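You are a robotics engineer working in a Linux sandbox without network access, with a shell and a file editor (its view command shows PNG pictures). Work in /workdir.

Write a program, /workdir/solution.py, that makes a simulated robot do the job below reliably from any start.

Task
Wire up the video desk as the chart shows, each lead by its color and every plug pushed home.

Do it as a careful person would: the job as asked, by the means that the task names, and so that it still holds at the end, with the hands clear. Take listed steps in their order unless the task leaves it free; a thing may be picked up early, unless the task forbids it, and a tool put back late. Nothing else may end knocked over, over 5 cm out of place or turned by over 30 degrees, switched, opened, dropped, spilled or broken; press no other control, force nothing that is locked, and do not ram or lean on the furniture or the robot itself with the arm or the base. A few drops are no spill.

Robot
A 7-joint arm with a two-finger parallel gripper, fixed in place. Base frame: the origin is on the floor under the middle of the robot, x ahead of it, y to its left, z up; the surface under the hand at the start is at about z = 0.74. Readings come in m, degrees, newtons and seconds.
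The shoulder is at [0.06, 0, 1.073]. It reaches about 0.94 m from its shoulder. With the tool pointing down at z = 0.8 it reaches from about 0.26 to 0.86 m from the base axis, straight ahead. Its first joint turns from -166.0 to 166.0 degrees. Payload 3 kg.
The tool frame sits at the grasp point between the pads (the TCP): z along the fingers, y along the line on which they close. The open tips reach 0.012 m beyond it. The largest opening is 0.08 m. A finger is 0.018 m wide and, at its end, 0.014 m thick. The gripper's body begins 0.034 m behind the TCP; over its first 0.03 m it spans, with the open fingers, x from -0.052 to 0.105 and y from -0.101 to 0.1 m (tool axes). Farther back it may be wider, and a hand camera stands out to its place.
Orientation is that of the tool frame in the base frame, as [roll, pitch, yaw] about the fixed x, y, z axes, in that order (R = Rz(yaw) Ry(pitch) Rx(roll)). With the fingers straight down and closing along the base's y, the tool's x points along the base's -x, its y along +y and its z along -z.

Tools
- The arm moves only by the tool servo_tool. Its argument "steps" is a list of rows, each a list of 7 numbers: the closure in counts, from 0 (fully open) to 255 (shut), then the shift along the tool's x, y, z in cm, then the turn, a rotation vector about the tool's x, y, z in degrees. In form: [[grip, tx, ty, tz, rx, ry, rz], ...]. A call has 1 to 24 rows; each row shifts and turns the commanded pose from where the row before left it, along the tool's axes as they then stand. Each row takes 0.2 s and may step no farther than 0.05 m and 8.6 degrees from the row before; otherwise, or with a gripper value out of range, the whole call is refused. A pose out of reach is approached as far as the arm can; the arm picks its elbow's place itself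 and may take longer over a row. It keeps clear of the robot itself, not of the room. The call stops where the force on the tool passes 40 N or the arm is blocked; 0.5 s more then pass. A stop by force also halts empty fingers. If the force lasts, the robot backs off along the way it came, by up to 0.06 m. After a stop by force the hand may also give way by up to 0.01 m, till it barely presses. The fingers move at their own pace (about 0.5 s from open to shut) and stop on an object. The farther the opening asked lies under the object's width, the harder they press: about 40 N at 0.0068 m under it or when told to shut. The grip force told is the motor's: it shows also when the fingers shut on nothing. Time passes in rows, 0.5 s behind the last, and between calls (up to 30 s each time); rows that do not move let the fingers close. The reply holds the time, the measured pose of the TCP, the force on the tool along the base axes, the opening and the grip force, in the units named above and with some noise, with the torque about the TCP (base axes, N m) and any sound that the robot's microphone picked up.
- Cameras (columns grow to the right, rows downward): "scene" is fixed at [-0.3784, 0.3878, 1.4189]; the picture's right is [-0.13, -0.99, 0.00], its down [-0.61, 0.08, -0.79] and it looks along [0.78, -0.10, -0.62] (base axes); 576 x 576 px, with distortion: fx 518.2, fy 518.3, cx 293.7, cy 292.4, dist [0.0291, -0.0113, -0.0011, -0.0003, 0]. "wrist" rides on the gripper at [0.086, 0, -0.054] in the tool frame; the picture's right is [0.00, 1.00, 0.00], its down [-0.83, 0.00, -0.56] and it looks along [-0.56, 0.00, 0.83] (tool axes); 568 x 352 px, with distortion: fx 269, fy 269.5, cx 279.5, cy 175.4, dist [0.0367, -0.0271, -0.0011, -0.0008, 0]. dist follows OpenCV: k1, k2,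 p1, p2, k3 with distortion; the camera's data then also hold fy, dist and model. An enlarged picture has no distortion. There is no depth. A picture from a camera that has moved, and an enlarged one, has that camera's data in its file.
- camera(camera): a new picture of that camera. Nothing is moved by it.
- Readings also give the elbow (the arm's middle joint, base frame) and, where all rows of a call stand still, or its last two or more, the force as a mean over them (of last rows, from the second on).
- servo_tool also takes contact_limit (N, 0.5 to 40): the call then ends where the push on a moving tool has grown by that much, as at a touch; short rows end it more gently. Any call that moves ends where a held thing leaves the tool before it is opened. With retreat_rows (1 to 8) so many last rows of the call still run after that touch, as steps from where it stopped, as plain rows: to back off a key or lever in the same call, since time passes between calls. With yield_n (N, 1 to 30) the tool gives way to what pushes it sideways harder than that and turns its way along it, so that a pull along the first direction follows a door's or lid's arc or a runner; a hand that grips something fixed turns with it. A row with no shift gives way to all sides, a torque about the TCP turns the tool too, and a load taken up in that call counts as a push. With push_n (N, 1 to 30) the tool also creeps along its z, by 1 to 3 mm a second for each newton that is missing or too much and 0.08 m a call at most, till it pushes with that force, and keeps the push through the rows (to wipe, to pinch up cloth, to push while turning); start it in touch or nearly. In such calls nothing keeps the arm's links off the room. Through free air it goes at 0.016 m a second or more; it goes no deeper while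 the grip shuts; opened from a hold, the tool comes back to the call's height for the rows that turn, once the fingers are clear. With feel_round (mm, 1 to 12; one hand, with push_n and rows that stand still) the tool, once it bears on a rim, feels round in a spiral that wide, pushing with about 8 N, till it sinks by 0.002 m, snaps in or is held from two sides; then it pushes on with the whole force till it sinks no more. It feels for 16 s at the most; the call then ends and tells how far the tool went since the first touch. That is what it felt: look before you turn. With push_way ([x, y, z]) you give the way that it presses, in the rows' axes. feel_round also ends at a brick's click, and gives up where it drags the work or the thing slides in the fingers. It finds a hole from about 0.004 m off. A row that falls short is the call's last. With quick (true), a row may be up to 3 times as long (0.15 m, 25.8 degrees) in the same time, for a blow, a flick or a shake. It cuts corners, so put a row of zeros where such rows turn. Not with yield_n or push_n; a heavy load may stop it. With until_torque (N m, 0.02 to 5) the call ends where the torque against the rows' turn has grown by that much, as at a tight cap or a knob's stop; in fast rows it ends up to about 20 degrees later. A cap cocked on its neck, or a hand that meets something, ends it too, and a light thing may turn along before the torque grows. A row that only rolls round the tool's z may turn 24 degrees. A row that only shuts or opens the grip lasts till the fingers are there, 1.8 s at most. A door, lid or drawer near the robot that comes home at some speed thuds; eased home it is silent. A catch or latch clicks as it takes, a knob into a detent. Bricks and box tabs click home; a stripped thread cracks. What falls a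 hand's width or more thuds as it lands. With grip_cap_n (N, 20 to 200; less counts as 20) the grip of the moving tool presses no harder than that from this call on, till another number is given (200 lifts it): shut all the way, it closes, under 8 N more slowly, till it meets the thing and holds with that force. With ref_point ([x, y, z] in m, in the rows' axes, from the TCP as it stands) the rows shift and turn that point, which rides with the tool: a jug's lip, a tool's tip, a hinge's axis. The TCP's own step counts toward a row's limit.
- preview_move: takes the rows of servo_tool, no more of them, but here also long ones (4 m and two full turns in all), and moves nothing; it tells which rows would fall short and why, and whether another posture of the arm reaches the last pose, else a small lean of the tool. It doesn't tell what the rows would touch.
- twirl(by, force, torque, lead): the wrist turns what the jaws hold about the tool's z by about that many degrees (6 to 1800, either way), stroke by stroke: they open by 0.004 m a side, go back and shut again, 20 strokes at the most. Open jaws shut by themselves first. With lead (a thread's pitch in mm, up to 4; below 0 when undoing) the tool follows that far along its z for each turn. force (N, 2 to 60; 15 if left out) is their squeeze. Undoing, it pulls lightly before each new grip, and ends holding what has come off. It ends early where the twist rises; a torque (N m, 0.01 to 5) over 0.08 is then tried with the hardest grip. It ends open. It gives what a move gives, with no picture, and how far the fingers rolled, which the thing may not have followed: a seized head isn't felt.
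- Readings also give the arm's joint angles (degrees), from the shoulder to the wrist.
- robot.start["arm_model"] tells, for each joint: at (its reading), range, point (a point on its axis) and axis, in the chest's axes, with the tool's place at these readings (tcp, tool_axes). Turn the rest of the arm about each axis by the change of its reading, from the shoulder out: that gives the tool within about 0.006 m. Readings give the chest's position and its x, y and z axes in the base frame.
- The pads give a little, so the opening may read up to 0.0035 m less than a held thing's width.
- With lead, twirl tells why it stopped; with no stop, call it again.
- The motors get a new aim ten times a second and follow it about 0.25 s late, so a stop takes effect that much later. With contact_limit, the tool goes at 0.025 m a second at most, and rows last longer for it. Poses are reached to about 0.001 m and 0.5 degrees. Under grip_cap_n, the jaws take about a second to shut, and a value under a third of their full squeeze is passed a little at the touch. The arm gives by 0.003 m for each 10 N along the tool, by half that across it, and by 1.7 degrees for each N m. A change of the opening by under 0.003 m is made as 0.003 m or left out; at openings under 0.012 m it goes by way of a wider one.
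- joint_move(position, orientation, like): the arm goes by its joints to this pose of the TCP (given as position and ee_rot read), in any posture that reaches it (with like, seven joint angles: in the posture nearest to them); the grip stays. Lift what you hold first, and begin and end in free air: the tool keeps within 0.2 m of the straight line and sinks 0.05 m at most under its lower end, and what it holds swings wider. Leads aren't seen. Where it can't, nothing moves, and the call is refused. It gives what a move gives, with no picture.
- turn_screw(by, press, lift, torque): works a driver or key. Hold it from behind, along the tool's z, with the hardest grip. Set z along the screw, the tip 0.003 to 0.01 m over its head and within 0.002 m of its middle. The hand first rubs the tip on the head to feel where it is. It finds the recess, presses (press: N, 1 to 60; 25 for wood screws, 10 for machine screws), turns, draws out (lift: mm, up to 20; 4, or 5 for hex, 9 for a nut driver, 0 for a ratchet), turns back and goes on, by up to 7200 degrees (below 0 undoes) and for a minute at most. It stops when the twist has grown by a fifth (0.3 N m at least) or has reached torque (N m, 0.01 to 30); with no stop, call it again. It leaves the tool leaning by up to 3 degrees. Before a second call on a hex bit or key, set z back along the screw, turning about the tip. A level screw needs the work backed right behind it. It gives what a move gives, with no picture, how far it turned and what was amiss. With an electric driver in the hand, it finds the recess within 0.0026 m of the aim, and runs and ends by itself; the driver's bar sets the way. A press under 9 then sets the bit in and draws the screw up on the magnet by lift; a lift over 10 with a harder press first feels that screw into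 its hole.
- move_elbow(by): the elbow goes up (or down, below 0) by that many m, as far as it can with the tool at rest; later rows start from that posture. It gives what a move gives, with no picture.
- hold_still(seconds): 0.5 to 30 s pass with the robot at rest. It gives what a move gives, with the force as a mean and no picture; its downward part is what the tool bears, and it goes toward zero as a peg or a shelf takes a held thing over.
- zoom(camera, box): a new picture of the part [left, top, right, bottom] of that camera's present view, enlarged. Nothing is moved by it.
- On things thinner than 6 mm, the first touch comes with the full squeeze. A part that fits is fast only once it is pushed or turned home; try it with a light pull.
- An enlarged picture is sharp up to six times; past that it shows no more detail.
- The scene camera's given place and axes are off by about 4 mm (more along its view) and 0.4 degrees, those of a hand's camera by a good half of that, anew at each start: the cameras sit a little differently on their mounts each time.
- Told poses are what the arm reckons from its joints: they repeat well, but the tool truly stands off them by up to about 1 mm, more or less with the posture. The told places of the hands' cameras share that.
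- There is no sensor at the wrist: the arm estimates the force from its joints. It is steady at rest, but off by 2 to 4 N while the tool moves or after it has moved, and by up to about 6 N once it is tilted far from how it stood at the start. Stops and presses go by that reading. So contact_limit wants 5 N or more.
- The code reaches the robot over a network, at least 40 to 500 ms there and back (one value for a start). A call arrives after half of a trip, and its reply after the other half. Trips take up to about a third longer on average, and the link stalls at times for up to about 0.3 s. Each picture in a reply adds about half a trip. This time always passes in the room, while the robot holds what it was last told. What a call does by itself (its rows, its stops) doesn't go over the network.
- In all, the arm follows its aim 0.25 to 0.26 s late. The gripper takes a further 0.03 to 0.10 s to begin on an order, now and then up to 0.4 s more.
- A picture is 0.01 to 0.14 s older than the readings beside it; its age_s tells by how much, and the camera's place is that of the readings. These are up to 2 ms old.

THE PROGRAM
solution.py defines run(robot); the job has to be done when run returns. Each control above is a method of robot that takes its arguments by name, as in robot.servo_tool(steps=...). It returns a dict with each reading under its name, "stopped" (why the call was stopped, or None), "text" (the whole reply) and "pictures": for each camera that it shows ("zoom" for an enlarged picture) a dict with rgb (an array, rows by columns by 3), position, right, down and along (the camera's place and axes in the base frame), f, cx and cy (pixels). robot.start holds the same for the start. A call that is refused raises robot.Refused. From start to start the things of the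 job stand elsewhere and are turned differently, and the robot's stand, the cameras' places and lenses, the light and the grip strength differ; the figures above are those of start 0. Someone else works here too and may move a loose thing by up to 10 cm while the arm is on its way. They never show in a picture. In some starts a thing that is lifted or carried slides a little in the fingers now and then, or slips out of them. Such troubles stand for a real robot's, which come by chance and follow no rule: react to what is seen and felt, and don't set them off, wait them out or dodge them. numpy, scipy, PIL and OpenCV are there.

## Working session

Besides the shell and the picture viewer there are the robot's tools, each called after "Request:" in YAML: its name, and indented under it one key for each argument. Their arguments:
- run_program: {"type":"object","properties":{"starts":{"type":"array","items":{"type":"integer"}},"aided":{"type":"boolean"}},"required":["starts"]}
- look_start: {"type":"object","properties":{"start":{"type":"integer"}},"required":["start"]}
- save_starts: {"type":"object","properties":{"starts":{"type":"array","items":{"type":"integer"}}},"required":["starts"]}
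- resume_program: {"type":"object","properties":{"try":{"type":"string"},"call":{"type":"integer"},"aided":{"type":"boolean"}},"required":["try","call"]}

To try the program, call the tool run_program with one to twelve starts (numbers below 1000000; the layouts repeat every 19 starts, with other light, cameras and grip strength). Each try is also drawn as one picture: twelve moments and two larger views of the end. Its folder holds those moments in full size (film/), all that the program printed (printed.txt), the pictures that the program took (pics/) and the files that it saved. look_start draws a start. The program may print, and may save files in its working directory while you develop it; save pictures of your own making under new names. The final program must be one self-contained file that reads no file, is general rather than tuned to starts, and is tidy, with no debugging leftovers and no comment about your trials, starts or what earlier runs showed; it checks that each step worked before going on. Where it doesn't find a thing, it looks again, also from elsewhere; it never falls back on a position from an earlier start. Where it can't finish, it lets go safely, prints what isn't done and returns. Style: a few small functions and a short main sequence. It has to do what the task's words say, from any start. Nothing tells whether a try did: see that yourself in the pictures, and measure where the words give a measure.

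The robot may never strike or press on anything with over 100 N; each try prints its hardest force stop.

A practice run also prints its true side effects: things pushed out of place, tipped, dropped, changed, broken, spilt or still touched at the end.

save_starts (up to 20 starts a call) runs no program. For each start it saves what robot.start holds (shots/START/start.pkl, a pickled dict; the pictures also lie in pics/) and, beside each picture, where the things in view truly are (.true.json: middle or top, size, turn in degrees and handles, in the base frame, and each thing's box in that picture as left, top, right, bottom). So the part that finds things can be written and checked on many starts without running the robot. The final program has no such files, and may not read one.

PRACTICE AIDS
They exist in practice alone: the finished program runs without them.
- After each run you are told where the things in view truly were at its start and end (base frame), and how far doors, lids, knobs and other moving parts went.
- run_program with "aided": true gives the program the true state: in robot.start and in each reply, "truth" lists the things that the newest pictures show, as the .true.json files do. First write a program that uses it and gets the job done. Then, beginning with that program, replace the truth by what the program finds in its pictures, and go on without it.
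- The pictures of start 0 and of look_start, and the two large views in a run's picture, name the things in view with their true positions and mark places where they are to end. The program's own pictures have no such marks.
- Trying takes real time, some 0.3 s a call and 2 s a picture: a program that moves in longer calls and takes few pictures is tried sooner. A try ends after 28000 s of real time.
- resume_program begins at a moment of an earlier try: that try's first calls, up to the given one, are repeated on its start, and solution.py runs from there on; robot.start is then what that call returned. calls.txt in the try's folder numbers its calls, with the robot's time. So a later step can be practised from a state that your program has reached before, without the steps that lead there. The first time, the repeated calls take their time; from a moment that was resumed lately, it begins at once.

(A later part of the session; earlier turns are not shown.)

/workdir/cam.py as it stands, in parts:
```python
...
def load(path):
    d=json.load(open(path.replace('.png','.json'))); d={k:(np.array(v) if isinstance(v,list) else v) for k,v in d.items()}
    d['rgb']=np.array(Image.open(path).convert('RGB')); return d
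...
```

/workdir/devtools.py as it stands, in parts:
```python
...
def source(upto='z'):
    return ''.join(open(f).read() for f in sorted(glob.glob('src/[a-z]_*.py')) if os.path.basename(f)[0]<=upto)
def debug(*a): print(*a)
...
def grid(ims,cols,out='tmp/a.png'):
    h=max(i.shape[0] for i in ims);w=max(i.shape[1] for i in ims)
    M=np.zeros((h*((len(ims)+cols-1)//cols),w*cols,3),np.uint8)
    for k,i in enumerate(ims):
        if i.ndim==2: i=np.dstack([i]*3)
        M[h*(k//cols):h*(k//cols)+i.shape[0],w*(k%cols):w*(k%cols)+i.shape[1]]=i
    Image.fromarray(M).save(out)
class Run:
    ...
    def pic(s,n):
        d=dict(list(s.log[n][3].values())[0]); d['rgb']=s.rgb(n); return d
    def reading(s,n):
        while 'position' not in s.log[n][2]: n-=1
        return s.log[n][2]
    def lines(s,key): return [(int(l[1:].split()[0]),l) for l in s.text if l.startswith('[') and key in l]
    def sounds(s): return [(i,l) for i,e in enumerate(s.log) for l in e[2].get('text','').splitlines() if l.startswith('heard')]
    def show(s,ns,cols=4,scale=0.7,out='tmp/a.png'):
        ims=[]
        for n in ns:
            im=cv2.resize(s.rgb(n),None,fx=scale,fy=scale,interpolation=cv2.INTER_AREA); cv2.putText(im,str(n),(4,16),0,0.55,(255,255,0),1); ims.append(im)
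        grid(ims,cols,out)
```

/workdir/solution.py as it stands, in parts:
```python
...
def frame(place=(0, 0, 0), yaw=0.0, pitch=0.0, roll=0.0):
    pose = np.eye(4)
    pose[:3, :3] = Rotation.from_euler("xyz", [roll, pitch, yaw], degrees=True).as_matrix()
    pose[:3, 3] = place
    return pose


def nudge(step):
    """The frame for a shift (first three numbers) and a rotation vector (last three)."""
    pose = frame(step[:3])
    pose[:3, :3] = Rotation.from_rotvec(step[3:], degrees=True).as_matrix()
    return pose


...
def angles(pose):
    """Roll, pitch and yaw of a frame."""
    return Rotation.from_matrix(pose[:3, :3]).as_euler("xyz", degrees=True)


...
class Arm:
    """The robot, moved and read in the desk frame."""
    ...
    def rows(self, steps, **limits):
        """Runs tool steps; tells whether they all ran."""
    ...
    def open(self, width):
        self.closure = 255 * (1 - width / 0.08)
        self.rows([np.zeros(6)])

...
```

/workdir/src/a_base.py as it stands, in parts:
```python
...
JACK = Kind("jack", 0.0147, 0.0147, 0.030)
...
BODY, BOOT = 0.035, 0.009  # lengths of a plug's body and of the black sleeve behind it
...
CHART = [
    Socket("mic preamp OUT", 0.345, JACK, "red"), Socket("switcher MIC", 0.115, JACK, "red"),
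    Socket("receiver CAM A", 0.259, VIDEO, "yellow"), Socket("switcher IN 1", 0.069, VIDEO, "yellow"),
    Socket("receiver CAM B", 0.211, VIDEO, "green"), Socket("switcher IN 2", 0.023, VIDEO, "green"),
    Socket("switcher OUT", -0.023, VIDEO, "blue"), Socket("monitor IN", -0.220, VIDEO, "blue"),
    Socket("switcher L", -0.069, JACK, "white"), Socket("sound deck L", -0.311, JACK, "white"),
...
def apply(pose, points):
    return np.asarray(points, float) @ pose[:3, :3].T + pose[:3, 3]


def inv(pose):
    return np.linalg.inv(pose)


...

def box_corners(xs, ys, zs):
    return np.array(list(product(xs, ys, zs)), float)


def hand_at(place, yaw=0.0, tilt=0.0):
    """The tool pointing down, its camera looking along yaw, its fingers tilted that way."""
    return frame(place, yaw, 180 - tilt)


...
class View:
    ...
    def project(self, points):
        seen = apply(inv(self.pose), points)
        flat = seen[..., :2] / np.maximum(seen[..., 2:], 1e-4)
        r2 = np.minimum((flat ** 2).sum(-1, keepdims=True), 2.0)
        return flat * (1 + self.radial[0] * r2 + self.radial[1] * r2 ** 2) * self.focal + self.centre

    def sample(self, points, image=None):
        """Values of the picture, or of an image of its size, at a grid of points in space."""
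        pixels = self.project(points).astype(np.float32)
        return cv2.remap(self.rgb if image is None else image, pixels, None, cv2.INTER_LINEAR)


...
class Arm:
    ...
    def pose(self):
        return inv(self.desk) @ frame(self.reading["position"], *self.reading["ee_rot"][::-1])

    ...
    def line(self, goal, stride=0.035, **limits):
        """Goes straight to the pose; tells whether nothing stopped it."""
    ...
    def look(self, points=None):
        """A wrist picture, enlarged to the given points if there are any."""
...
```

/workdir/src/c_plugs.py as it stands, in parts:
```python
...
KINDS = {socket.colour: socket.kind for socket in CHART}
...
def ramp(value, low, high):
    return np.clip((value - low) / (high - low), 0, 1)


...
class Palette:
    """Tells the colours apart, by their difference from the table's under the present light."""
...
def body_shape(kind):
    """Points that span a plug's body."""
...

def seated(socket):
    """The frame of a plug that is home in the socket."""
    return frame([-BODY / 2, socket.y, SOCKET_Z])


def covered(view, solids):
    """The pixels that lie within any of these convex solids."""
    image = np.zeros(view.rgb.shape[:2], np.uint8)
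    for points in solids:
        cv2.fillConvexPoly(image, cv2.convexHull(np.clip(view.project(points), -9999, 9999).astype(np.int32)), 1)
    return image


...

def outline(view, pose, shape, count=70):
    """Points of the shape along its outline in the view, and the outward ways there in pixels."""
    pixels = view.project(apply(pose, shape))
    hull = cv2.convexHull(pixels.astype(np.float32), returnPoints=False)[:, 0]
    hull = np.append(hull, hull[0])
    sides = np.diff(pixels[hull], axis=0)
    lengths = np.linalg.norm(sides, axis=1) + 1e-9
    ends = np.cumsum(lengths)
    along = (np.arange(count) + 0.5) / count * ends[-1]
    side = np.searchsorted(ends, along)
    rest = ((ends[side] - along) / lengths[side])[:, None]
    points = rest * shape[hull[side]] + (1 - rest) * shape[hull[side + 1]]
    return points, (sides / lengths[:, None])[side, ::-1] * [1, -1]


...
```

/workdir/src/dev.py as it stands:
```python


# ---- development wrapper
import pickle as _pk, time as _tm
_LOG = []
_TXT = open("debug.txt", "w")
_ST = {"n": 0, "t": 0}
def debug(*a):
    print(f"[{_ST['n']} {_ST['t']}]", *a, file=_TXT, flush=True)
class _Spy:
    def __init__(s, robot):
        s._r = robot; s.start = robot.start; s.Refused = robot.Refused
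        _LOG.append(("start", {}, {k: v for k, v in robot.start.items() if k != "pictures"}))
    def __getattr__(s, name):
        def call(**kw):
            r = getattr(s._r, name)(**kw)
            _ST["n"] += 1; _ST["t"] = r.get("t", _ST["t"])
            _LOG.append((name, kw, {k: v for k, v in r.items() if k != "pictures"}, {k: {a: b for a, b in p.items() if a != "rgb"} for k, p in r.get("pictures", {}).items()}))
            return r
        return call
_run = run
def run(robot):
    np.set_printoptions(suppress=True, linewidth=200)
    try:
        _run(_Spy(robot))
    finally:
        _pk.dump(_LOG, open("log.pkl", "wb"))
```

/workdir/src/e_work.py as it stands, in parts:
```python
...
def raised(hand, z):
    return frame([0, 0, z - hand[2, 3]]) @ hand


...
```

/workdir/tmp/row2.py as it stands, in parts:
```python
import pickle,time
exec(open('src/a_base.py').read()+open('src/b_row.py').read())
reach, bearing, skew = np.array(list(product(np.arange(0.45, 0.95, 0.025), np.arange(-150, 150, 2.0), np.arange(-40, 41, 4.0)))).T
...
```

View /workdir/tmp/a.png

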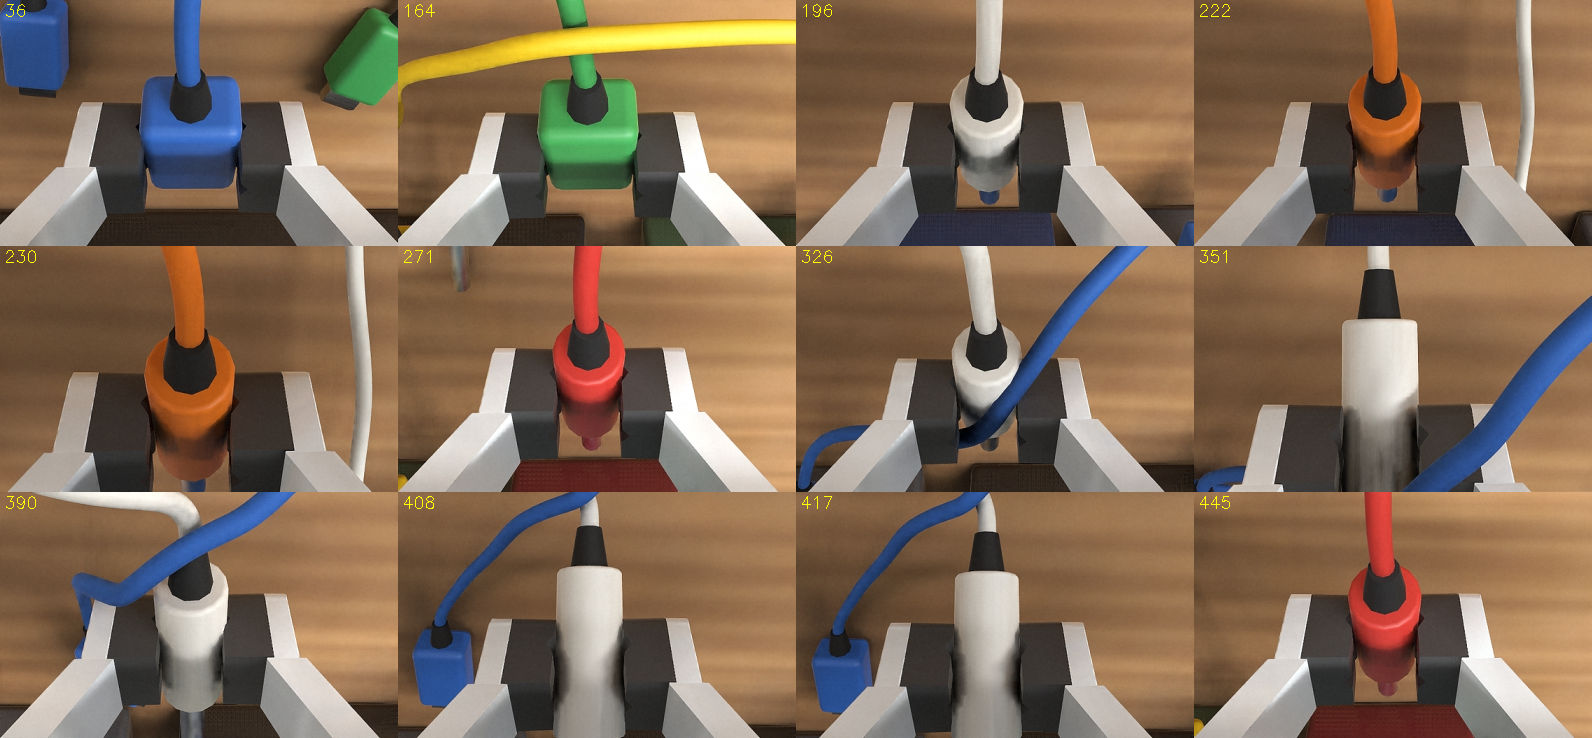

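```bash
cd /workdir && cat >> devtools.py <<'EOF'
def load_src():
    g={'debug':lambda *a:None}; exec(source(),g); return g
def view_of(g,r,n):
    desk=g['frame'](r.deskv[:3],r.deskv[3]); mount=g['nudge'](r.deskv[4:10]) if len(r.deskv)>4 else np.eye(4)
    v=g['View'](r.pic(n),g['inv'](desk),mount); rd=r.reading(n)
    v.hand=g['inv'](desk)@g['frame'](rd['position'],*rd['ee_rot'][::-1]); gap=rd['opening']/2
    v.fingers=[g['apply'](v.hand,g['box_corners']((-0.011,0.011),(s*(gap-0.002),s*(gap+0.03)),(-0.03,0.015))) for s in (-1,1)]
    return v
def topview(g,r,ns,step=0.001):
    vs=[view_of(g,r,n) for n in ns]
    y,x=np.meshgrid(np.arange(0.47,-0.47,-step),np.arange(0.02,-0.34,-step)); G=np.dstack([x,y,0*x+0.0075])
    out=np.zeros(G.shape,np.uint8); best=np.full(x.shape,9.)
    for v in vs:
        d=np.linalg.norm(G-v.pose[:3,3],axis=-1); im=v.sample(G); ok=(d<best)&(im.max(-1)>0); out[ok]=im[ok]; best[ok]=d[ok]
    return out
def overviews(r):
    res=[]
    for n,l in r.lines('MOVE'):
        res.append((n,l.split('MOVE')[1],[k for k in r.file if k<=n][-3:]))
    return res
def story(r,which=None,cols=3,step=0.0017,out='tmp/a.png'):
    g=load_src(); ims=[]
    for i,(n,name,ns) in enumerate(overviews(r)):
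        if which is None or i in which:
            im=topview(g,r,ns,step); cv2.putText(im,f'{i} c{n} {name}',(4,im.shape[0]-5),0,0.5,(255,255,0),1); ims.append(im)
    grid(ims,cols,out)
EOF
python3 -c "
from devtools import *
r=Run('008')
story(r,[0,1,3,5,6,7,9,10,14,19,20,23])
"
```

```text
(no output)
```

View /workdir/tmp/a.png

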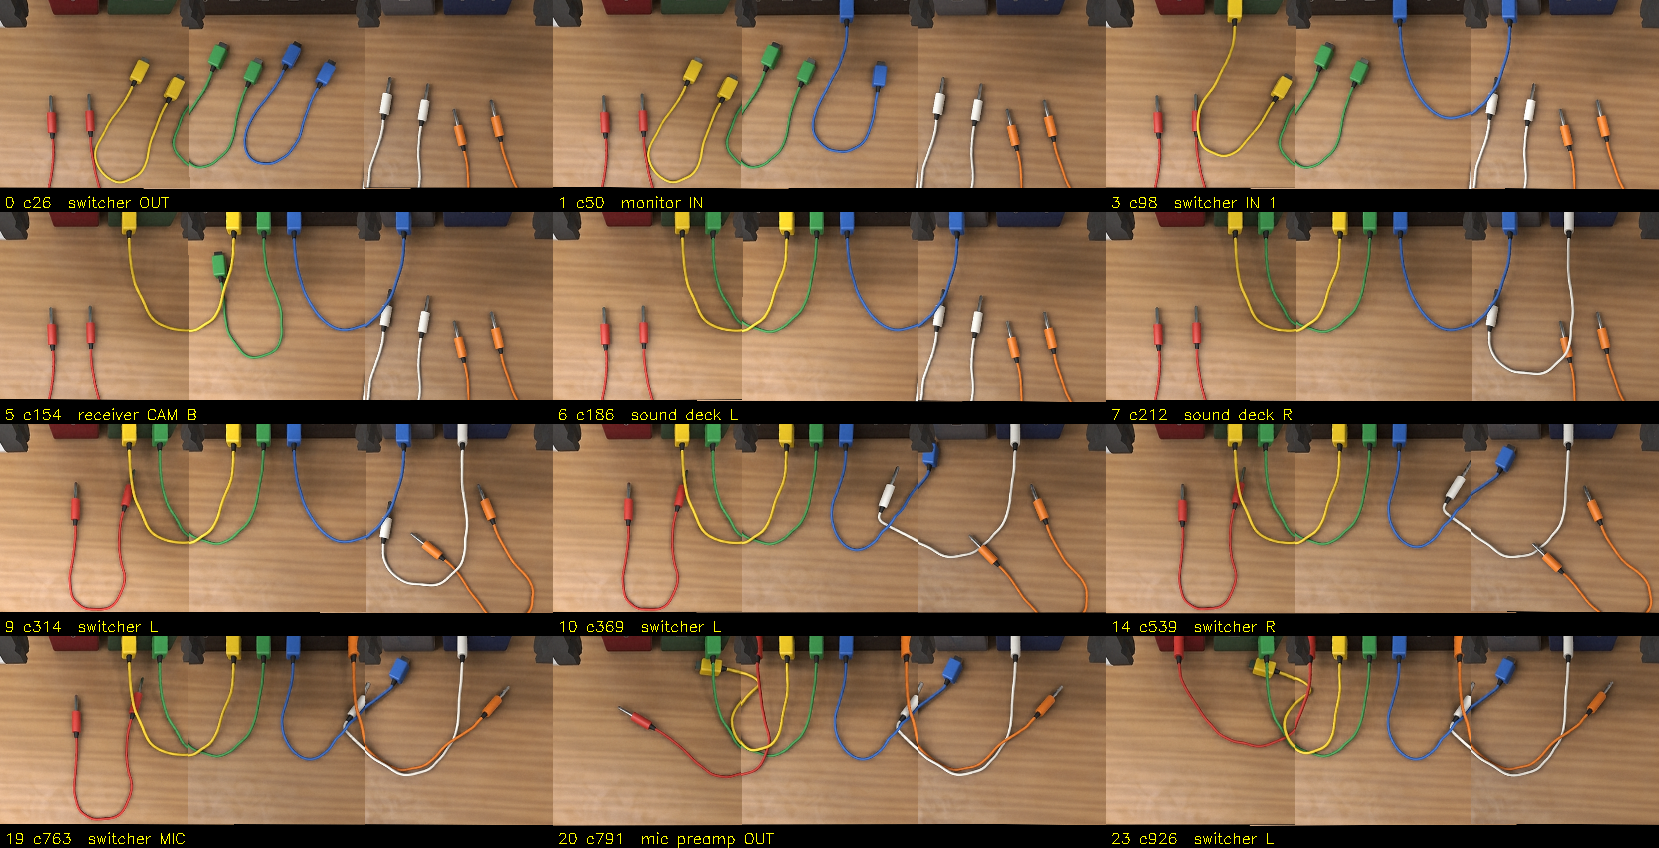

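```bash
cd /workdir && python3 -c "
from devtools import *
r=Run('008')
for l in r.text:
    n=int(l[1:].split()[0])
    if 'option' not in l and (539<n<556 or 763<n<783 or 843<n<870): print(l.replace('the force on the tool changed by as much as was asked; the commanded pose now lies on the row\'s line, as far along as the tool got','')[:150])
for i in list(range(603,609))+[277]:
    e=r.log[i]; print(i,e[0],len(e[1].get('steps',[])),e[1].get('steps',[[0]])[0][0],e[2].get('position'),e[2].get('opening'),e[2].get('stopped'))
print(r.log[277][2]['text'])
"
```

```text
[541 769.0] hover [-0.2148 -0.284   0.0075] [ 0.   0.1 46.3] 1.0 (np.float32(0.0), array([ 180.,   14., -134.]), 0.0267)
[545 774.6] closed 0.0136 [-0.2, -1.2, -0.7] [ 0.0005 -0.0003 -0.0001]
[549 779.3] hold [-0.4 -0.2 -0.3] [-0.   0.2  0.5] 0.6 0.0136
[552 784.2] probe [-0.0223  0.0002 -0.0001] None [-2.5, -1.3, -2.7]
[553 787.0] push [ 0.0004  0.0002 -0.0001] None [-15.5, -12.7, 1.3] ['heard: snap']
[765 1087.9] hover [-0.0949  0.2428  0.0075] [  0.    0.1 -15.9] 0.79 (np.float32(0.01), array([-180.,   14.,  164.]), 0.0267)
[769 1093.6] closed 0.0138 [1.5, 2.8, 1.0] [ 0.0008 -0.0006  0.0003]
[775 1099.6] hold [ 4.2 -0.1  1.8] [ 0.  -1.3  0.2] 0.74 0.0138
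[780 1106.6] probe [-0.0216  0.0008 -0.0001] None [0.4, -3.3, -1.5]
[781 1109.5] push [ 0.0004  0.0002 -0.0006] None [-10.7, -11.4, 0.6] ['heard: snap']
[845 1209.1] hover [-0.1016  0.336   0.0075] [-0.   0.1 48.7] 1.0 (np.float32(0.16), array([-180.,   10., -131.]), 0.0267)
[849 1214.8] closed 0.0138 [-2.4, -0.5, 1.0] [-0.0005  0.0004  0.0007]
[853 1219.5] hold [-0.1 -0.1 -0.8] [-0.   1.   0.1] 0.88 0.0136
[858 1226.5] probe [-0.0227  0.0001 -0.0006] None [-2.9, -0.7, -1.4]
[859 1229.0] push [-0.0093  0.0006 -0.0009] stopped in row 10:  [-1.4, -0.5, -2.0] []
[862 1232.7] hold [-0.4 -0.  -0. ] [0.  0.9 0. ] 0.86 0.0136
[867 1239.8] probe [-0.0209  0.     -0.0004] None [-2.6, 0.2, -1.8]
[868 1242.4] push [-0.0006  0.0003 -0.0004] None [-13.8, -12.7, 2.0] ['heard: snap']
603 servo_tool 4 255.0 [0.7185, 0.1127, 0.7848] 0.0138 None
604 servo_tool 9 255.0 [0.6669, 0.0609, 0.7853] 0.0138 None
605 servo_tool 7 255.0 [0.6677, 0.0621, 0.7571] 0.0138 stopped in row 7: the force on the tool changed by as much as was asked; the commanded pose now lies on the row's line, as far along as the tool got
606 servo_tool 1 179.1375 [0.6676, 0.0622, 0.7569] 0.0238 None
607 servo_tool 4 179.1375 [0.6676, 0.0626, 0.8501] 0.0236 None
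608 servo_tool 1 0.0 [0.6676, 0.0627, 0.8499] 0.0796 None
277 servo_tool 11 255.0 [0.2391, 0.6291, 0.784] 0.0138 stopped in row 9: the force on the tool changed by as much as was asked; the commanded pose now lies on the row's line, as far along as the tool got
t: 387.6
position: [0.2391, 0.6291, 0.784]
ee_rot: [-179.6, 14.1, -135.0]
contact_force: [-0.1, 0.2, -0.6]
torque: [-0.15, 0.0, 0.01]
opening: 0.0138
grip_force: 39.9
joint angles: [37.0, 50.2, 39.5, 105.4, -67.3, 36.7, 74.1]
elbow: [0.255, 0.2131, 1.2258]
joints allow a turn about the tool's z of: [120.0, -280.0]
chest position: [-0.0, 0.0001, 1.0728]
chest axes: [[1.0, 0.0, 0.0], [0.0, 1.0, 0.0], [0.0, 0.0, 1.0]]
stopped in row 9: the force on the tool changed by as much as was asked; the commanded pose now lies on the row's line, as far along as the tool got
```

```bash
cd /workdir && cat > mkres.py <<'EOF'
"""usage: mkres.py RUN CALL body.py  -> solution.py for resume_program; body defines test(arm, robot, done)"""
import sys
from devtools import *
r=Run(sys.argv[1]); n=int(sys.argv[2]); s0=r.log[0][2]
w=json.load(open(r.dir+'/pics/000_wrist.json'))
w={k:w[k] for k in ('position','right','down','along','f','fy','cx','cy','dist')}
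clo=[e[1]['steps'][-1][0] for e in r.log[1:n+1] if e[0]=='servo_tool'][-1]
pre=f'''
def run(robot):
    now = robot.start
    robot.start = dict({ {k:s0[k] for k in ('chest position','arm_model','position','ee_rot')}!r}, pictures={{"wrist": dict({w!r}, rgb=np.zeros((352,568,3),np.uint8))}})
    arm = Arm(robot); arm.reading = {{k: v for k, v in {r.reading(n)!r}.items()}} if "position" not in now else now
    arm.desk = frame({r.deskv[:3]}, {r.deskv[3]}); arm.mount = nudge({r.deskv[4:10] or [0]*6}); arm.closure = {clo}
    debug("desk", *{r.deskv})
    test(arm, robot)
'''
open('solution.py','w').write(source()+open(sys.argv[3]).read()+pre+open('src/dev.py').read())
EOF
cat > tmp/t1.py <<'EOF'
def test(arm, robot):
    R = arm.desk[:3,:3].T
    def rep(tag):
        print(tag, np.round(arm.pose[:3,3]*1000,1), np.round(angles(arm.pose),1), np.round(R@arm.reading["contact_force"],1), np.round(R@arm.reading["torque"],2), arm.sounds, (arm.reading["stopped"] or "")[:30])
    rep("start")
    way = arm.pose[:3,:3].T @ [1,0,0]
    for i in range(18):
        ok = arm.rows([[*(way*0.2),0,0,0], np.zeros(6), np.zeros(6)])
        rep(i)
        if not ok: break
EOF
python3 mkres.py 008 276 tmp/t1.py
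```

```text
(no output)
```

Request:
resume_program:
  try: "008_start0"
  call: 276

```text
start 0: the program ran to its end; ended at 407 s after 18 calls; force stops 1, the hardest at 40 N; side effects: vd red lead a is still touched; picture: runs/009_start0/film.png
truly, at the start (base frame, m): red lead middle [0.047, 0.44, 0.743]; red jack plug middle [0.106, 0.553, 0.747], turned -43.0 degrees; red jack plug middle [0.154, 0.509, 0.747], turned -43.0 degrees; yellow lead middle [0.169, 0.433, 0.743]; yellow video plug middle [0.266, 0.501, 0.747], turned -71.0 degrees; yellow video plug middle [0.287, 0.439, 0.747], turned -71.0 degrees; green lead middle [0.284, 0.355, 0.743]; green video plug middle [0.378, 0.426, 0.747], turned -69.0 degrees; green video plug middle [0.401, 0.364, 0.747], turned -69.0 degrees; blue lead middle [0.368, 0.274, 0.743]; blue video plug middle [0.467, 0.338, 0.747], turned -73.0 degrees; blue video plug middle [0.486, 0.275, 0.747], turned -73.0 degrees; white lead middle [0.449, 0.076, 0.743]; white jack plug middle [0.531, 0.174, 0.747], turned -55.0 degrees; white jack plug middle [0.569, 0.12, 0.747], turned -55.0 degrees; orange lead middle [0.544, -0.074, 0.742]
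truly, at the end (base frame, m): red lead middle [0.144, 0.542, 0.751]; red jack plug middle [0.257, 0.646, 0.776], turned -45.0 degrees; red jack plug middle [0.254, 0.521, 0.748], turned -75.0 degrees; yellow lead middle [0.3, 0.437, 0.757]; yellow video plug middle [0.31, 0.577, 0.776], turned -44.0 degrees; yellow video plug middle [0.444, 0.443, 0.775], turned -46.0 degrees; green lead middle [0.338, 0.401, 0.755]; green video plug middle [0.344, 0.543, 0.775], turned -45.0 degrees; green video plug middle [0.477, 0.411, 0.776], turned -45.0 degrees; blue lead middle [0.504, 0.235, 0.758]; blue video plug middle [0.509, 0.377, 0.776], turned -44.0 degrees; blue video plug middle [0.649, 0.238, 0.776], turned -45.0 degrees; white lead middle [0.567, 0.086, 0.753]; white jack plug middle [0.531, 0.174, 0.748], turned -55.0 degrees; white jack plug middle [0.721, 0.182, 0.776], turned -45.0 degrees; orange lead middle [0.592, -0.035, 0.743]
start [-42.6 345.   44.1] [ 179.7   14.7 -179.9] [-1.1  1.5 -0.3] [-0.18 -0.15 -0.04] [] 
0 [-41.4 345.1  43.9] [ 179.7   14.7 -179.9] [-1.2  1.8 -0.8] [-0.13  0.11  0.18] [] 
1 [-40.4 345.2  44. ] [179.8  14.7 180. ] [-4.2  0.1 -0.1] [-0.17  0.03 -0.03] [] 
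2 [-39.4 345.2  43.7] [ 179.7   14.6 -179.9] [-6.6  0.5 -0.4] [-0.16 -0.01  0.05] [] 
3 [-36.6 345.   43.7] [ 179.8   14.5 -179.9] [-5.4 -0.3 -2.5] [-0.08  0.13  0.1 ] [] 
4 [-35.1 345.2  43.6] [179.8  14.5 180. ] [-7.6 -0.3 -0.7] [-0.18  0.04  0.03] [] 
5 [-33.6 345.1  43.7] [179.8  14.3 180. ] [-7.5 -0.8 -1.3] [-0.24  0.17  0.  ] [] 
6 [-33.3 345.3  43.8] [180.   14.3 179.9] [-13.6  -2.   -0.1] [-0.11  0.21 -0.1 ] [] 
7 [-32.7 345.3  43.8] [180.   14.3 179.9] [-16.4  -2.4   1.1] [-0.1   0.2  -0.14] [] 
8 [-32.2 345.3  43.9] [180.   14.3 179.8] [-21.4  -3.6   3.9] [-0.13  0.06 -0.12] [] 
9 [-31.5 345.3  44. ] [-179.9   14.2  179.8] [-24.9  -5.8   4.9] [-0.15  0.16 -0.1 ] [] 
10 [-31.  345.3  44. ] [-179.9   14.1  179.8] [-28.5  -6.3   6.2] [-0.18  0.21 -0.15] [] 
11 [-30.5 345.5  44. ] [-179.8   14.   179.9] [-32.5  -6.6   6.6] [-0.23  0.16 -0.11] [] 
12 [-24.2 345.3  44.1] [-179.9   14.2  180. ] [-22.4  -3.    4.4] [-0.19  0.05 -0.09] [] 
13 [-22.8 345.4  44.1] [-179.9   14.2  180. ] [-23.3  -3.1   4.6] [-0.1   0.11 -0.11] [] 
14 [-20.8 345.4  44.3] [180.   14.2 180. ] [-22.1  -2.5   5. ] [-0.23  0.15 -0.04] ['heard: snap'] 
15 [-20.  345.6  44.3] [-179.9   14.1  180. ] [-27.1  -5.8   7. ] [-0.28  0.14 -0.11] ['heard: snap'] 
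16 [-20.  345.6  44.3] [-179.8   14.1  180. ] [-31.   -6.6   7.8] [-0.29  0.13 -0.13] ['heard: snap'] 
17 [-20.  345.6  44.4] [-179.8   13.9  179.9] [-6.9 -1.3  5.1] [-0.25 -0.09  0.  ] ['heard: snap'] stopped in row 3: the force on
```

```bash
cd /workdir && python3 -c "
from devtools import *
r=Run('008'); g=load_src()
pal=g['Palette'](view_of(g,r,[k for k in r.file if k<=26][-2])); print(pal.wood)
ims=[]
for n,c in ((196,'white'),(222,'orange'),(549,'orange'),(271,'red'),(36,'blue'),(84,'yellow')):
    rgb=r.rgb(n)[60:330,190:380]; full=r.rgb(n)
    t=g['tints'](full)-pal.wood
    ims+= [rgb]
    print(n,c,[ (y,tuple(int(v) for v in full[y,268]),complex(np.round(t[y,268],2))) for y in range(230,310,12)])
for n,c in ((196,'white'),(222,'orange'),(549,'orange'),(271,'red'),(36,'blue'),(84,'yellow')):
    full=r.rgb(n); t=g['tints'](full)-pal.wood
    ims+=[np.clip(abs(t)*600,0,255).astype(np.uint8)[60:330,190:380]]
ims=[cv2.resize(i,None,fx=1.4,fy=1.4) for i in ims]
grid(ims,6)
"
```

```text
(0.25131464-0.3093214j)
196 white [(230, (99, 98, 94), (-0.25+0.27000001072883606j)), (242, (105, 107, 101), (-0.27000001072883606+0.27000001072883606j)), (254, (122, 121, 116), (-0.25+0.25999999046325684j)), (266, (128, 126, 122), (-0.23999999463558197+0.27000001072883606j)), (278, (41, 55, 81), (-0.49000000953674316+0.6499999761581421j)), (290, (117, 100, 89), (-0.07999999821186066+0.20000000298023224j)), (302, (43, 35, 39), (-0.09000000357627869+0.38999998569488525j))]
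222 orange [(230, (96, 58, 38), (0.20999999344348907-0.05000000074505806j)), (242, (95, 57, 37), (0.20999999344348907-0.05000000074505806j)), (254, (121, 67, 44), (0.27000001072883606-0.05999999865889549j)), (266, (120, 71, 46), (0.23999999463558197-0.03999999910593033j)), (278, (88, 79, 82), (-0.1599999964237213+0.3400000035762787j)), (290, (127, 96, 68), (0.009999999776482582+0.019999999552965164j)), (302, (35, 23, 13), (0.009999999776482582+0.07000000029802322j))]
549 orange [(230, (120, 66, 37), (0.27000001072883606-0.1599999964237213j)), (242, (116, 67, 39), (0.25-0.12999999523162842j)), (254, (133, 75, 44), (0.25999999046325684-0.14000000059604645j)), (266, (135, 76, 47), (0.27000001072883606-0.10999999940395355j)), (278, (46, 45, 48), (-0.23000000417232513+0.3499999940395355j)), (290, (138, 109, 87), (-0.019999999552965164+0.09000000357627869j)), (302, (46, 32, 20), (0.009999999776482582-0.009999999776482582j))]
271 red [(230, (107, 46, 43), (0.47999998927116394+0.25j)), (242, (106, 49, 47), (0.41999998688697815+0.25999999046325684j)), (254, (110, 49, 45), (0.4699999988079071+0.25999999046325684j)), (266, (118, 55, 51), (0.4300000071525574+0.25999999046325684j)), (278, (102, 35, 40), (0.6499999761581421+0.4099999964237213j)), (290, (142, 96, 75), (0.14000000059604645+0.07999999821186066j)), (302, (58, 41, 27), (0.03999999910593033+0j))]
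36 blue [(230, (49, 61, 94), (-0.44999998807907104+0.6899999976158142j)), (242, (48, 61, 91), (-0.4399999976158142+0.6499999761581421j)), (254, (51, 66, 102), (-0.47999998927116394+0.6899999976158142j)), (266, (53, 69, 104), (-0.4699999988079071+0.6700000166893005j)), (278, (151, 113, 79), (0.019999999552965164-0.029999999329447746j)), (290, (142, 104, 70), (0.029999999329447746-0.03999999910593033j)), (302, (40, 23, 9), (0.05999999865889549-0.07000000029802322j))]
84 yellow [(230, (147, 123, 48), (-0.09000000357627869-0.550000011920929j)), (242, (140, 119, 52), (-0.10000000149011612-0.4300000071525574j)), (254, (143, 120, 51), (-0.09000000357627869-0.44999998807907104j)), (266, (142, 120, 52), (-0.10000000149011612-0.4399999976158142j)), (278, (164, 123, 87), (0.019999999552965164-0.009999999776482582j)), (290, (149, 113, 79), (0.009999999776482582-0.009999999776482582j)), (302, (31, 22, 11), (-0.029999999329447746+0.019999999552965164j))]
```

View /workdir/tmp/a.png

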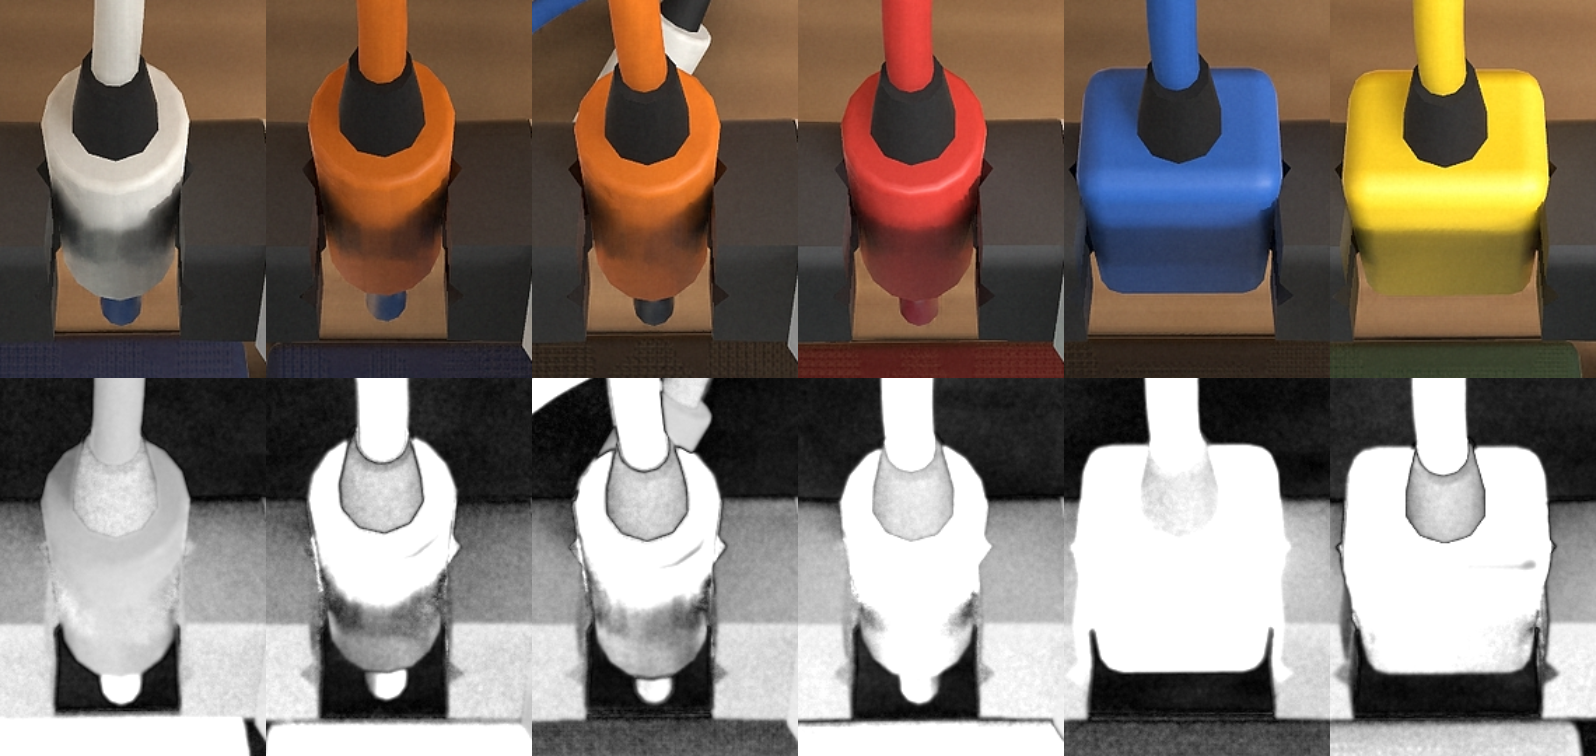

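```bash
cd /workdir && python3 - <<'EOF'
c=open('src/c_plugs.py').read()
old=c[c.index("def outline("):]
new='''def outline(view, pose, shape, others, spacing=0.0012):
    """Points along the shape's outline in the view, but for those over the other shapes; and the outward ways."""
    pixels = view.project(apply(pose, shape))
    hull = cv2.convexHull(pixels.astype(np.float32), returnPoints=False)[:, 0]
    hull = np.append(hull, hull[0])
    sides = np.diff(pixels[hull], axis=0)
    lengths = np.linalg.norm(sides, axis=1) + 1e-9
    ends = np.cumsum(lengths)
    along = np.arange(0, ends[-1], spacing * view.scale(pose[:3, 3]))
    side = np.searchsorted(ends, along)
    rest = ((ends[side] - along) / lengths[side])[:, None]
    points = rest * shape[hull[side]] + (1 - rest) * shape[hull[side + 1]]
    free = view.sample(apply(pose, points)[None], covered(view, [apply(pose, other) for other in others]))[0] == 0
    return points[free], ((sides / lengths[:, None])[side, ::-1] * [1, -1])[free]


def find_edges(view, mask, spots, ways, reach):
    """Looks across an outline for the end of the mask; gives the pixels found and how clear each is."""
    scale = view.scale(spots[0])
    depth = max(3, int(2 * 0.0006 * scale))
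    offsets = np.arange(-int(2 * reach * scale) - depth, int(2 * reach * scale) + depth + 1) / 2
    across = (view.project(spots)[:, None] + offsets[:, None] * ways[:, None]).astype(np.float32)
    kernel = np.sign(np.arange(depth, -depth - 1, -1, dtype=np.float32))[None] / depth
    drop = cv2.filter2D(cv2.remap(mask, across, None, cv2.INTER_LINEAR), -1, kernel)
    shades = cv2.remap(cv2.GaussianBlur(view.rgb, (0, 0), 1).astype(np.float32), across, None, cv2.INTER_LINEAR)
    change = np.linalg.norm(cv2.filter2D(np.sqrt(shades), -1, kernel), axis=-1)
    near = cv2.dilate(drop, np.ones((1, depth + 1)))
    best = (np.maximum(near, 0) * change)[:, depth:-depth].argmax(1) + depth
    rows = np.arange(len(best))
    return across[rows, best], ramp(near[rows, best], 0.15, 0.5)


def fit_outline(view, mask, outline_at, guess, spread):
    """The frame near the guess whose outline lies on the mask's edges; its outline points, and which of them do."""
    step, spread, scale = np.zeros(6), np.array(spread), view.scale(guess[:3, 3])
    for reach in (0.006, 0.004, 0.003, 0.002, 0.0012):
        points, ways = outline_at(guess @ nudge(step))
        found, clear = find_edges(view, mask, apply(guess @ nudge(step), points), ways, reach)

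        def misses(step):
            return ((view.project(apply(guess @ nudge(step), points)) - found) * ways).sum(1) / scale

        step = least_squares(lambda step: np.append(clear * np.arctan(misses(step) / (reach / 4)), step / spread),
                             step, x_scale=spread, max_nfev=15).x
    return guess @ nudge(step), points, clear * (abs(misses(step)) < 0.0005)


def fit_lying(view, palette, colour, guess):
    """The frame of a plug on the table."""
    body = body_shape(KINDS[colour])
    return fit_outline(view, palette.mask(view.rgb, colour), lambda pose: outline(view, pose, body, [TAIL]),
                       guess, [0.005, 0.005, 0.0002, 0.3, 0.3, 10])[0]


def fit_held(view, palette, colour, guess):
    """The frame of the plug between the fingers, from the outline of its two ends; None if these don't show."""
    kind, body = KINDS[colour], body_shape(KINDS[colour])
    mask = np.maximum(palette.mask(view.rgb, colour), palette.mask(view.rgb, "other") * (1 - covered(view, view.fingers)))

    def ends(pose):
        parts = [outline(view, pose, body, [TAIL, PIN * [1, 1.3, 1]] if kind is JACK else [TAIL], 0.0006)]
        parts += [outline(view, pose, PIN, [1.1 * body], 0.0006)] if kind is JACK else []
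        points, ways = map(np.vstack, zip(*parts))
        keep = (points[:, 0] < 0.003 - BODY / 2) | (points[:, 0] > BODY / 2 - 0.003) & (abs(points[:, 1]) < kind.width / 2 - 0.0025)
        return points[keep], ways[keep]

    fits = []
    for pitch, back in product((0, -7, 7), (0, -0.005, 0.005)):
        pose, points, good = fit_outline(view, mask, ends, guess @ frame([back, 0, 0], pitch=pitch),
                                         [0.004, 0.0005, 0.003, 0.3, 8, 0.3])
        front = points[:, 0] > 0
        fits.append((min(good[front].sum() / max(front.sum(), 8), good[~front].mean()), pose))
        if fits[-1][0] > 0.8:
            break
    share, pose = max(fits, key=lambda fit: fit[0])
    debug("  share", round(share, 2), len(fits))
    return pose if share > 0.55 else None


'''
c=c.replace(old,new)
c=c.replace('''def seated(socket):''','''PIN = np.array([(BODY / 2 + x, radius * np.cos(turn), radius * np.sin(turn))
                for x, radius in ((0, 0.0031), (0.0275, 0.0031), (0.03, 0.0015))
                for turn in np.linspace(0, 2 * np.pi, 16, endpoint=False)])
TAIL = box_corners((-BODY / 2, -BODY / 2 - BOOT - 0.004), (-0.004, 0.004), (-0.004, 0.004))


def seated(socket):''')
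open('src/c_plugs.py','w').write(c)
a=open('src/a_base.py').read()
a=a.replace('''    def sample(self''','''    def scale(self, point):
        """Pixels per metre at that point."""
        return self.focal[0] / apply(inv(self.pose), point)[2]

    def sample(self''')
open('src/a_base.py','w').write(a)
EOF
cat > tmp/t2.py <<'EOF'
import sys; sys.path.insert(0,'.')
from devtools import *
import re
r=Run(sys.argv[1]); g=load_src(); globals().update({k:v for k,v in g.items() if not k.startswith('_') and k not in('grid','debug')})
msg=[]; g['debug']=lambda *a: msg.append(a)
pal=Palette(view_of(g,r,overviews(r)[0][2][1]))
desk=frame(r.deskv[:3],r.deskv[3]); ims=[]
for l in r.text:
    n=int(l[1:].split()[0])
    if 'MOVE' in l: sock=[s for s in CHART if s.name==l.split('MOVE ')[1]][0]
    if '] hover' in l:
        v=[float(x) for x in re.findall(r'-?\d+\.\d*',l.split('hover')[1])[:6]]; plug=frame([v[0],v[1],0.0075],v[5])
    if '] closed' in l:
        rd=r.reading(n); hand=inv(desk)@frame(rd['position'],*rd['ee_rot'][::-1]); h=inv(hand)@plug
        hold=frame([h[0,3],0,h[2,3]],pitch=180-(-angles(hand)[1]*-1)*-1); hold[:3,:3]=hand_at([0,0,0],0,angles(hand)[1])[:3,:3].T; first=True
    if '] hold' in l:
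        if first or len(sys.argv)>2:
            view=view_of(g,r,n); guess=view.hand@hold
            p=fit_held(view,pal,sock.colour,guess)
            if p is None: print(n,sock.colour,None,msg[-1][1:])
            else:
                d=inv(guess)@p; tip=apply(d,[BODY/2+sock.kind.nose,0,0])
                print(n,sock.colour,np.round(d[:3,3]*1000,1),np.round(angles(d),1),'tipz',round(tip[2]*1000,1),msg[-1][1:])
                im=view.rgb.copy()
                for sh in [body_shape(sock.kind)]+([PIN] if sock.kind is JACK else []):
                    cv2.polylines(im,[cv2.convexHull((view.project(apply(p,sh))*8).astype(np.int32))],True,(0,255,255),1,cv2.LINE_AA,3)
                im=im[60:330,190:380].copy(); cv2.putText(im,str(n),(4,16),0,0.5,(255,255,0),1); ims.append(im)
        first=False
grid(ims[:24],8)
EOF
python3 tmp/t2.py 008
```

```text
36 blue [ 3.6 -1.8 -0.8] [0.  2.1 0.2] tipz -1.8 (np.float64(1.0), 1)
61 blue [ 3.6 -1.9 -0.4] [0.  2.  0.2] tipz -1.4 (np.float64(1.0), 1)
84 yellow [ 4.1 -1.8 -0.6] [-0.1  1.7  0.2] tipz -1.3 (np.float64(1.0), 1)
108 yellow [ 4.3 -1.7 -0.5] [0.1 1.7 0.1] tipz -1.3 (np.float32(0.98), 1)
132 green [ 3.8 -1.8 -1. ] [-0.   1.8  0.2] tipz -1.9 (np.float64(1.0), 1)
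164 green [ 5.6 -2.3 -0.4] [-0.1  1.6  0.3] tipz -1.1 (np.float64(1.0), 1)
196 white [ 0.1 -2.1  0.5] [-0.   0.2 -0.1] tipz 0.3 (np.float64(0.94), 1)
222 orange [ 0.5 -2.3  0.3] [-0.   0.5 -0.1] tipz -0.2 (np.float64(0.82), 1)
271 red [ 0.8 -2.3  0.3] [-0.   0.3 -0. ] tipz 0.1 (np.float64(1.0), 1)
326 white [ 3.9 -2.1  0.1] [ 0.   0.4 -0.1] tipz -0.3 (np.float64(0.81), 1)
390 white [-3.8 -2.4  4.6] [  0.1 -10.3  -0.5] tipz 13.1 (np.float32(0.73), 9)
445 red [ 1.4 -2.  -0.2] [-0.   0.4 -0.1] tipz -0.6 (np.float64(1.0), 1)
498 orange [ 0.9 -2.   0.1] [-0.   0.4  0.1] tipz -0.2 (np.float64(0.93), 1)
549 orange [ 0.8 -2.3 -0.2] [-0.   0.6  0.1] tipz -0.8 (np.float64(0.98), 1)
573 orange [ 1.1 -2.4  0.1] [-0.   0.4  0.1] tipz -0.2 (np.float64(0.83), 1)
624 orange [-0.4 -1.9  1.5] [0.  7.2 0.1] tipz -4.4 (np.float64(0.75), 9)
671 orange [ 0.3 -2.2  1.9] [0.  7.6 0.2] tipz -4.4 (np.float64(0.81), 1)
720 red [ 1.8 -1.9 -0.3] [-0.   0.4 -0. ] tipz -0.6 (np.float64(0.87), 1)
775 red [ 6.8 -2.   1.9] [-0.  -1.6  0.1] tipz 3.3 (np.float32(0.81), 1)
801 red [ 1.1 -2.  -0.2] [0.  0.4 0.2] tipz -0.5 (np.float64(1.0), 1)
853 red [ 1.7 -2.2 -0.5] [0.  0.7 0.1] tipz -1.1 (np.float64(0.71), 9)
888 orange [-0.1 -2.1  1.3] [0.  4.6 0.1] tipz -2.5 (np.float32(0.75), 9)
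```

View /workdir/tmp/a.png

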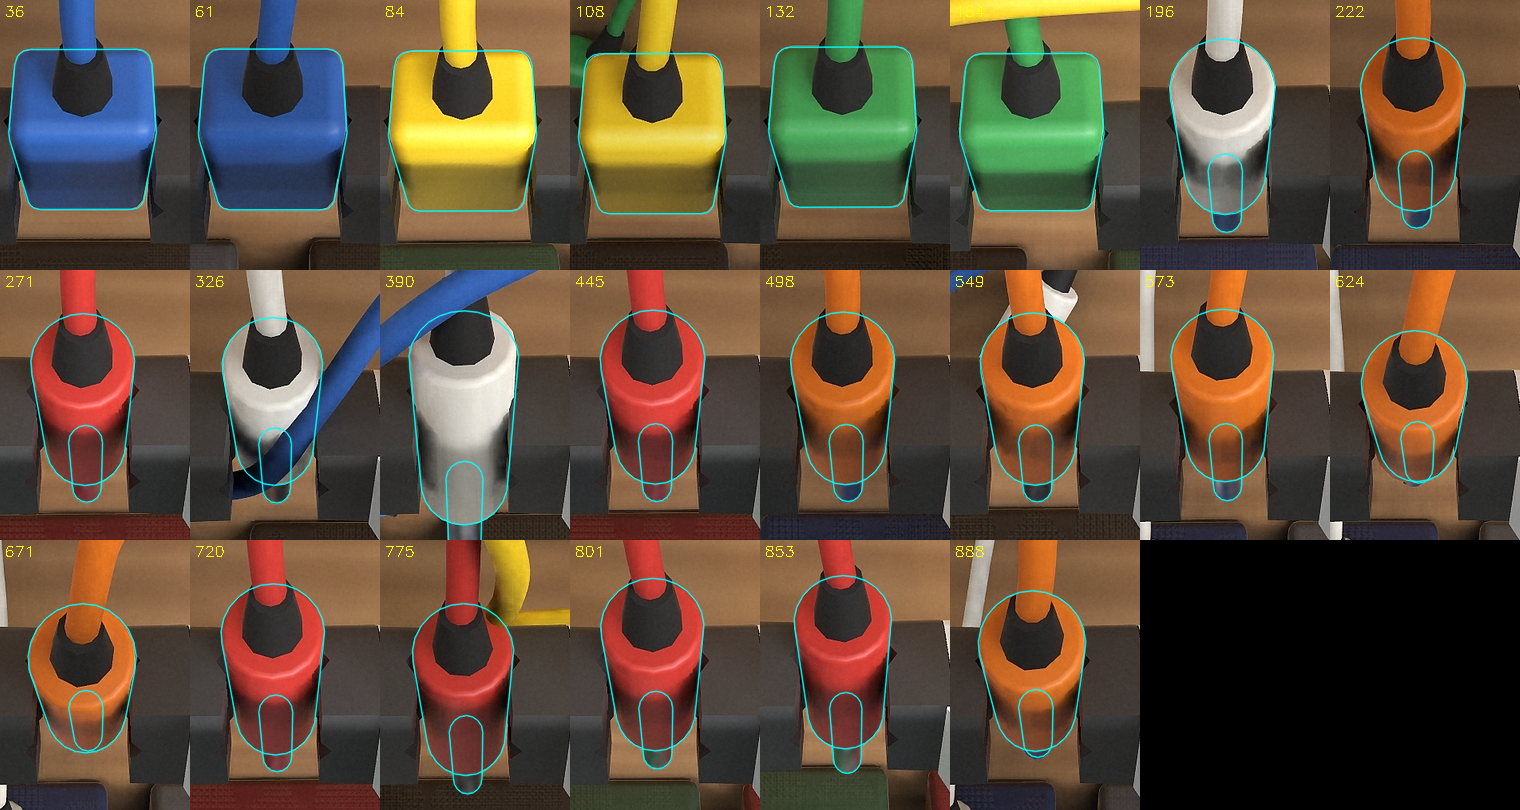

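```bash
cd /workdir && cat > tmp/t1.py <<'EOF'
def test(arm, robot):
    def rep(tag):
        print(tag, np.round(arm.pose[:3,3]*1000,1), arm.reading["opening"], arm.reading["contact_force"], arm.sounds)
        arm.look(apply(arm.pose, box_corners((-0.04,0.04),(-0.06,0.06),(-0.01,0.06))))
    rep("start")
    arm.open(0.0238); rep("open")
    for z in (0.025,0.035,0.05,0.07,0.11):
        arm.line(raised(arm.pose,z)); rep(z)
EOF
python3 mkres.py 008 605 tmp/t1.py
```

```text
(no output)
```

Request:
resume_program:
  try: "008_start0"
  call: 605

```text
start 0: the program ran to its end; ended at 871 s after 13 calls; force stops 1, the hardest at 44 N; side effects: none; picture: runs/010_start0/film.png
truly, at the start (base frame, m): red lead middle [0.047, 0.44, 0.743]; red jack plug middle [0.106, 0.553, 0.747], turned -43.0 degrees; red jack plug middle [0.154, 0.509, 0.747], turned -43.0 degrees; yellow lead middle [0.169, 0.433, 0.743]; yellow video plug middle [0.266, 0.501, 0.747], turned -71.0 degrees; yellow video plug middle [0.287, 0.439, 0.747], turned -71.0 degrees; green lead middle [0.284, 0.355, 0.743]; green video plug middle [0.378, 0.426, 0.747], turned -69.0 degrees; green video plug middle [0.401, 0.364, 0.747], turned -69.0 degrees; blue lead middle [0.368, 0.274, 0.743]; blue video plug middle [0.467, 0.338, 0.747], turned -73.0 degrees; blue video plug middle [0.486, 0.275, 0.747], turned -73.0 degrees; white lead middle [0.449, 0.076, 0.743]; white jack plug middle [0.531, 0.174, 0.747], turned -55.0 degrees; white jack plug middle [0.569, 0.12, 0.747], turned -55.0 degrees; orange lead middle [0.544, -0.074, 0.742]
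truly, at the end (base frame, m): red lead middle [0.133, 0.46, 0.743]; red jack plug middle [0.179, 0.568, 0.747], turned -46.0 degrees; red jack plug middle [0.269, 0.519, 0.748], turned -60.0 degrees; yellow lead middle [0.3, 0.437, 0.757]; yellow video plug middle [0.31, 0.577, 0.776], turned -44.0 degrees; yellow video plug middle [0.444, 0.443, 0.775], turned -46.0 degrees; green lead middle [0.338, 0.401, 0.755]; green video plug middle [0.344, 0.543, 0.775], turned -45.0 degrees; green video plug middle [0.477, 0.411, 0.776], turned -45.0 degrees; blue lead middle [0.502, 0.289, 0.754]; blue video plug middle [0.509, 0.377, 0.775], turned -44.0 degrees; blue video plug middle [0.619, 0.255, 0.751], turned -51.0 degrees; white lead middle [0.553, 0.179, 0.753]; white jack plug middle [0.485, 0.351, 0.748], turned -8.0 degrees; white jack plug middle [0.72, 0.182, 0.776], turned -45.0 degrees; orange lead middle [0.508, 0.149, 0.743]
start [-171.7 -356.7   13.7] 0.0 [-0.5, 0.7, 1.7] []
open [-171.7 -356.7   13.7] 0.024 [-0.1, 0.6, 1.1] []
0.025 [-171.8 -356.8   24.6] 0.024 [0.0, -0.5, -1.9] []
0.035 [-172.4 -356.8   35.2] 0.024 [-0.9, -0.2, -2.0] []
0.05 [-171.5 -356.2   50.1] 0.024 [0.0, -2.0, -2.2] []
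0.07 [-171.7 -356.9   70.1] 0.024 [-1.1, 0.3, -2.0] []
0.11 [-172.  -356.6  109.9] 0.024 [-0.9, -1.2, -2.3] []
```

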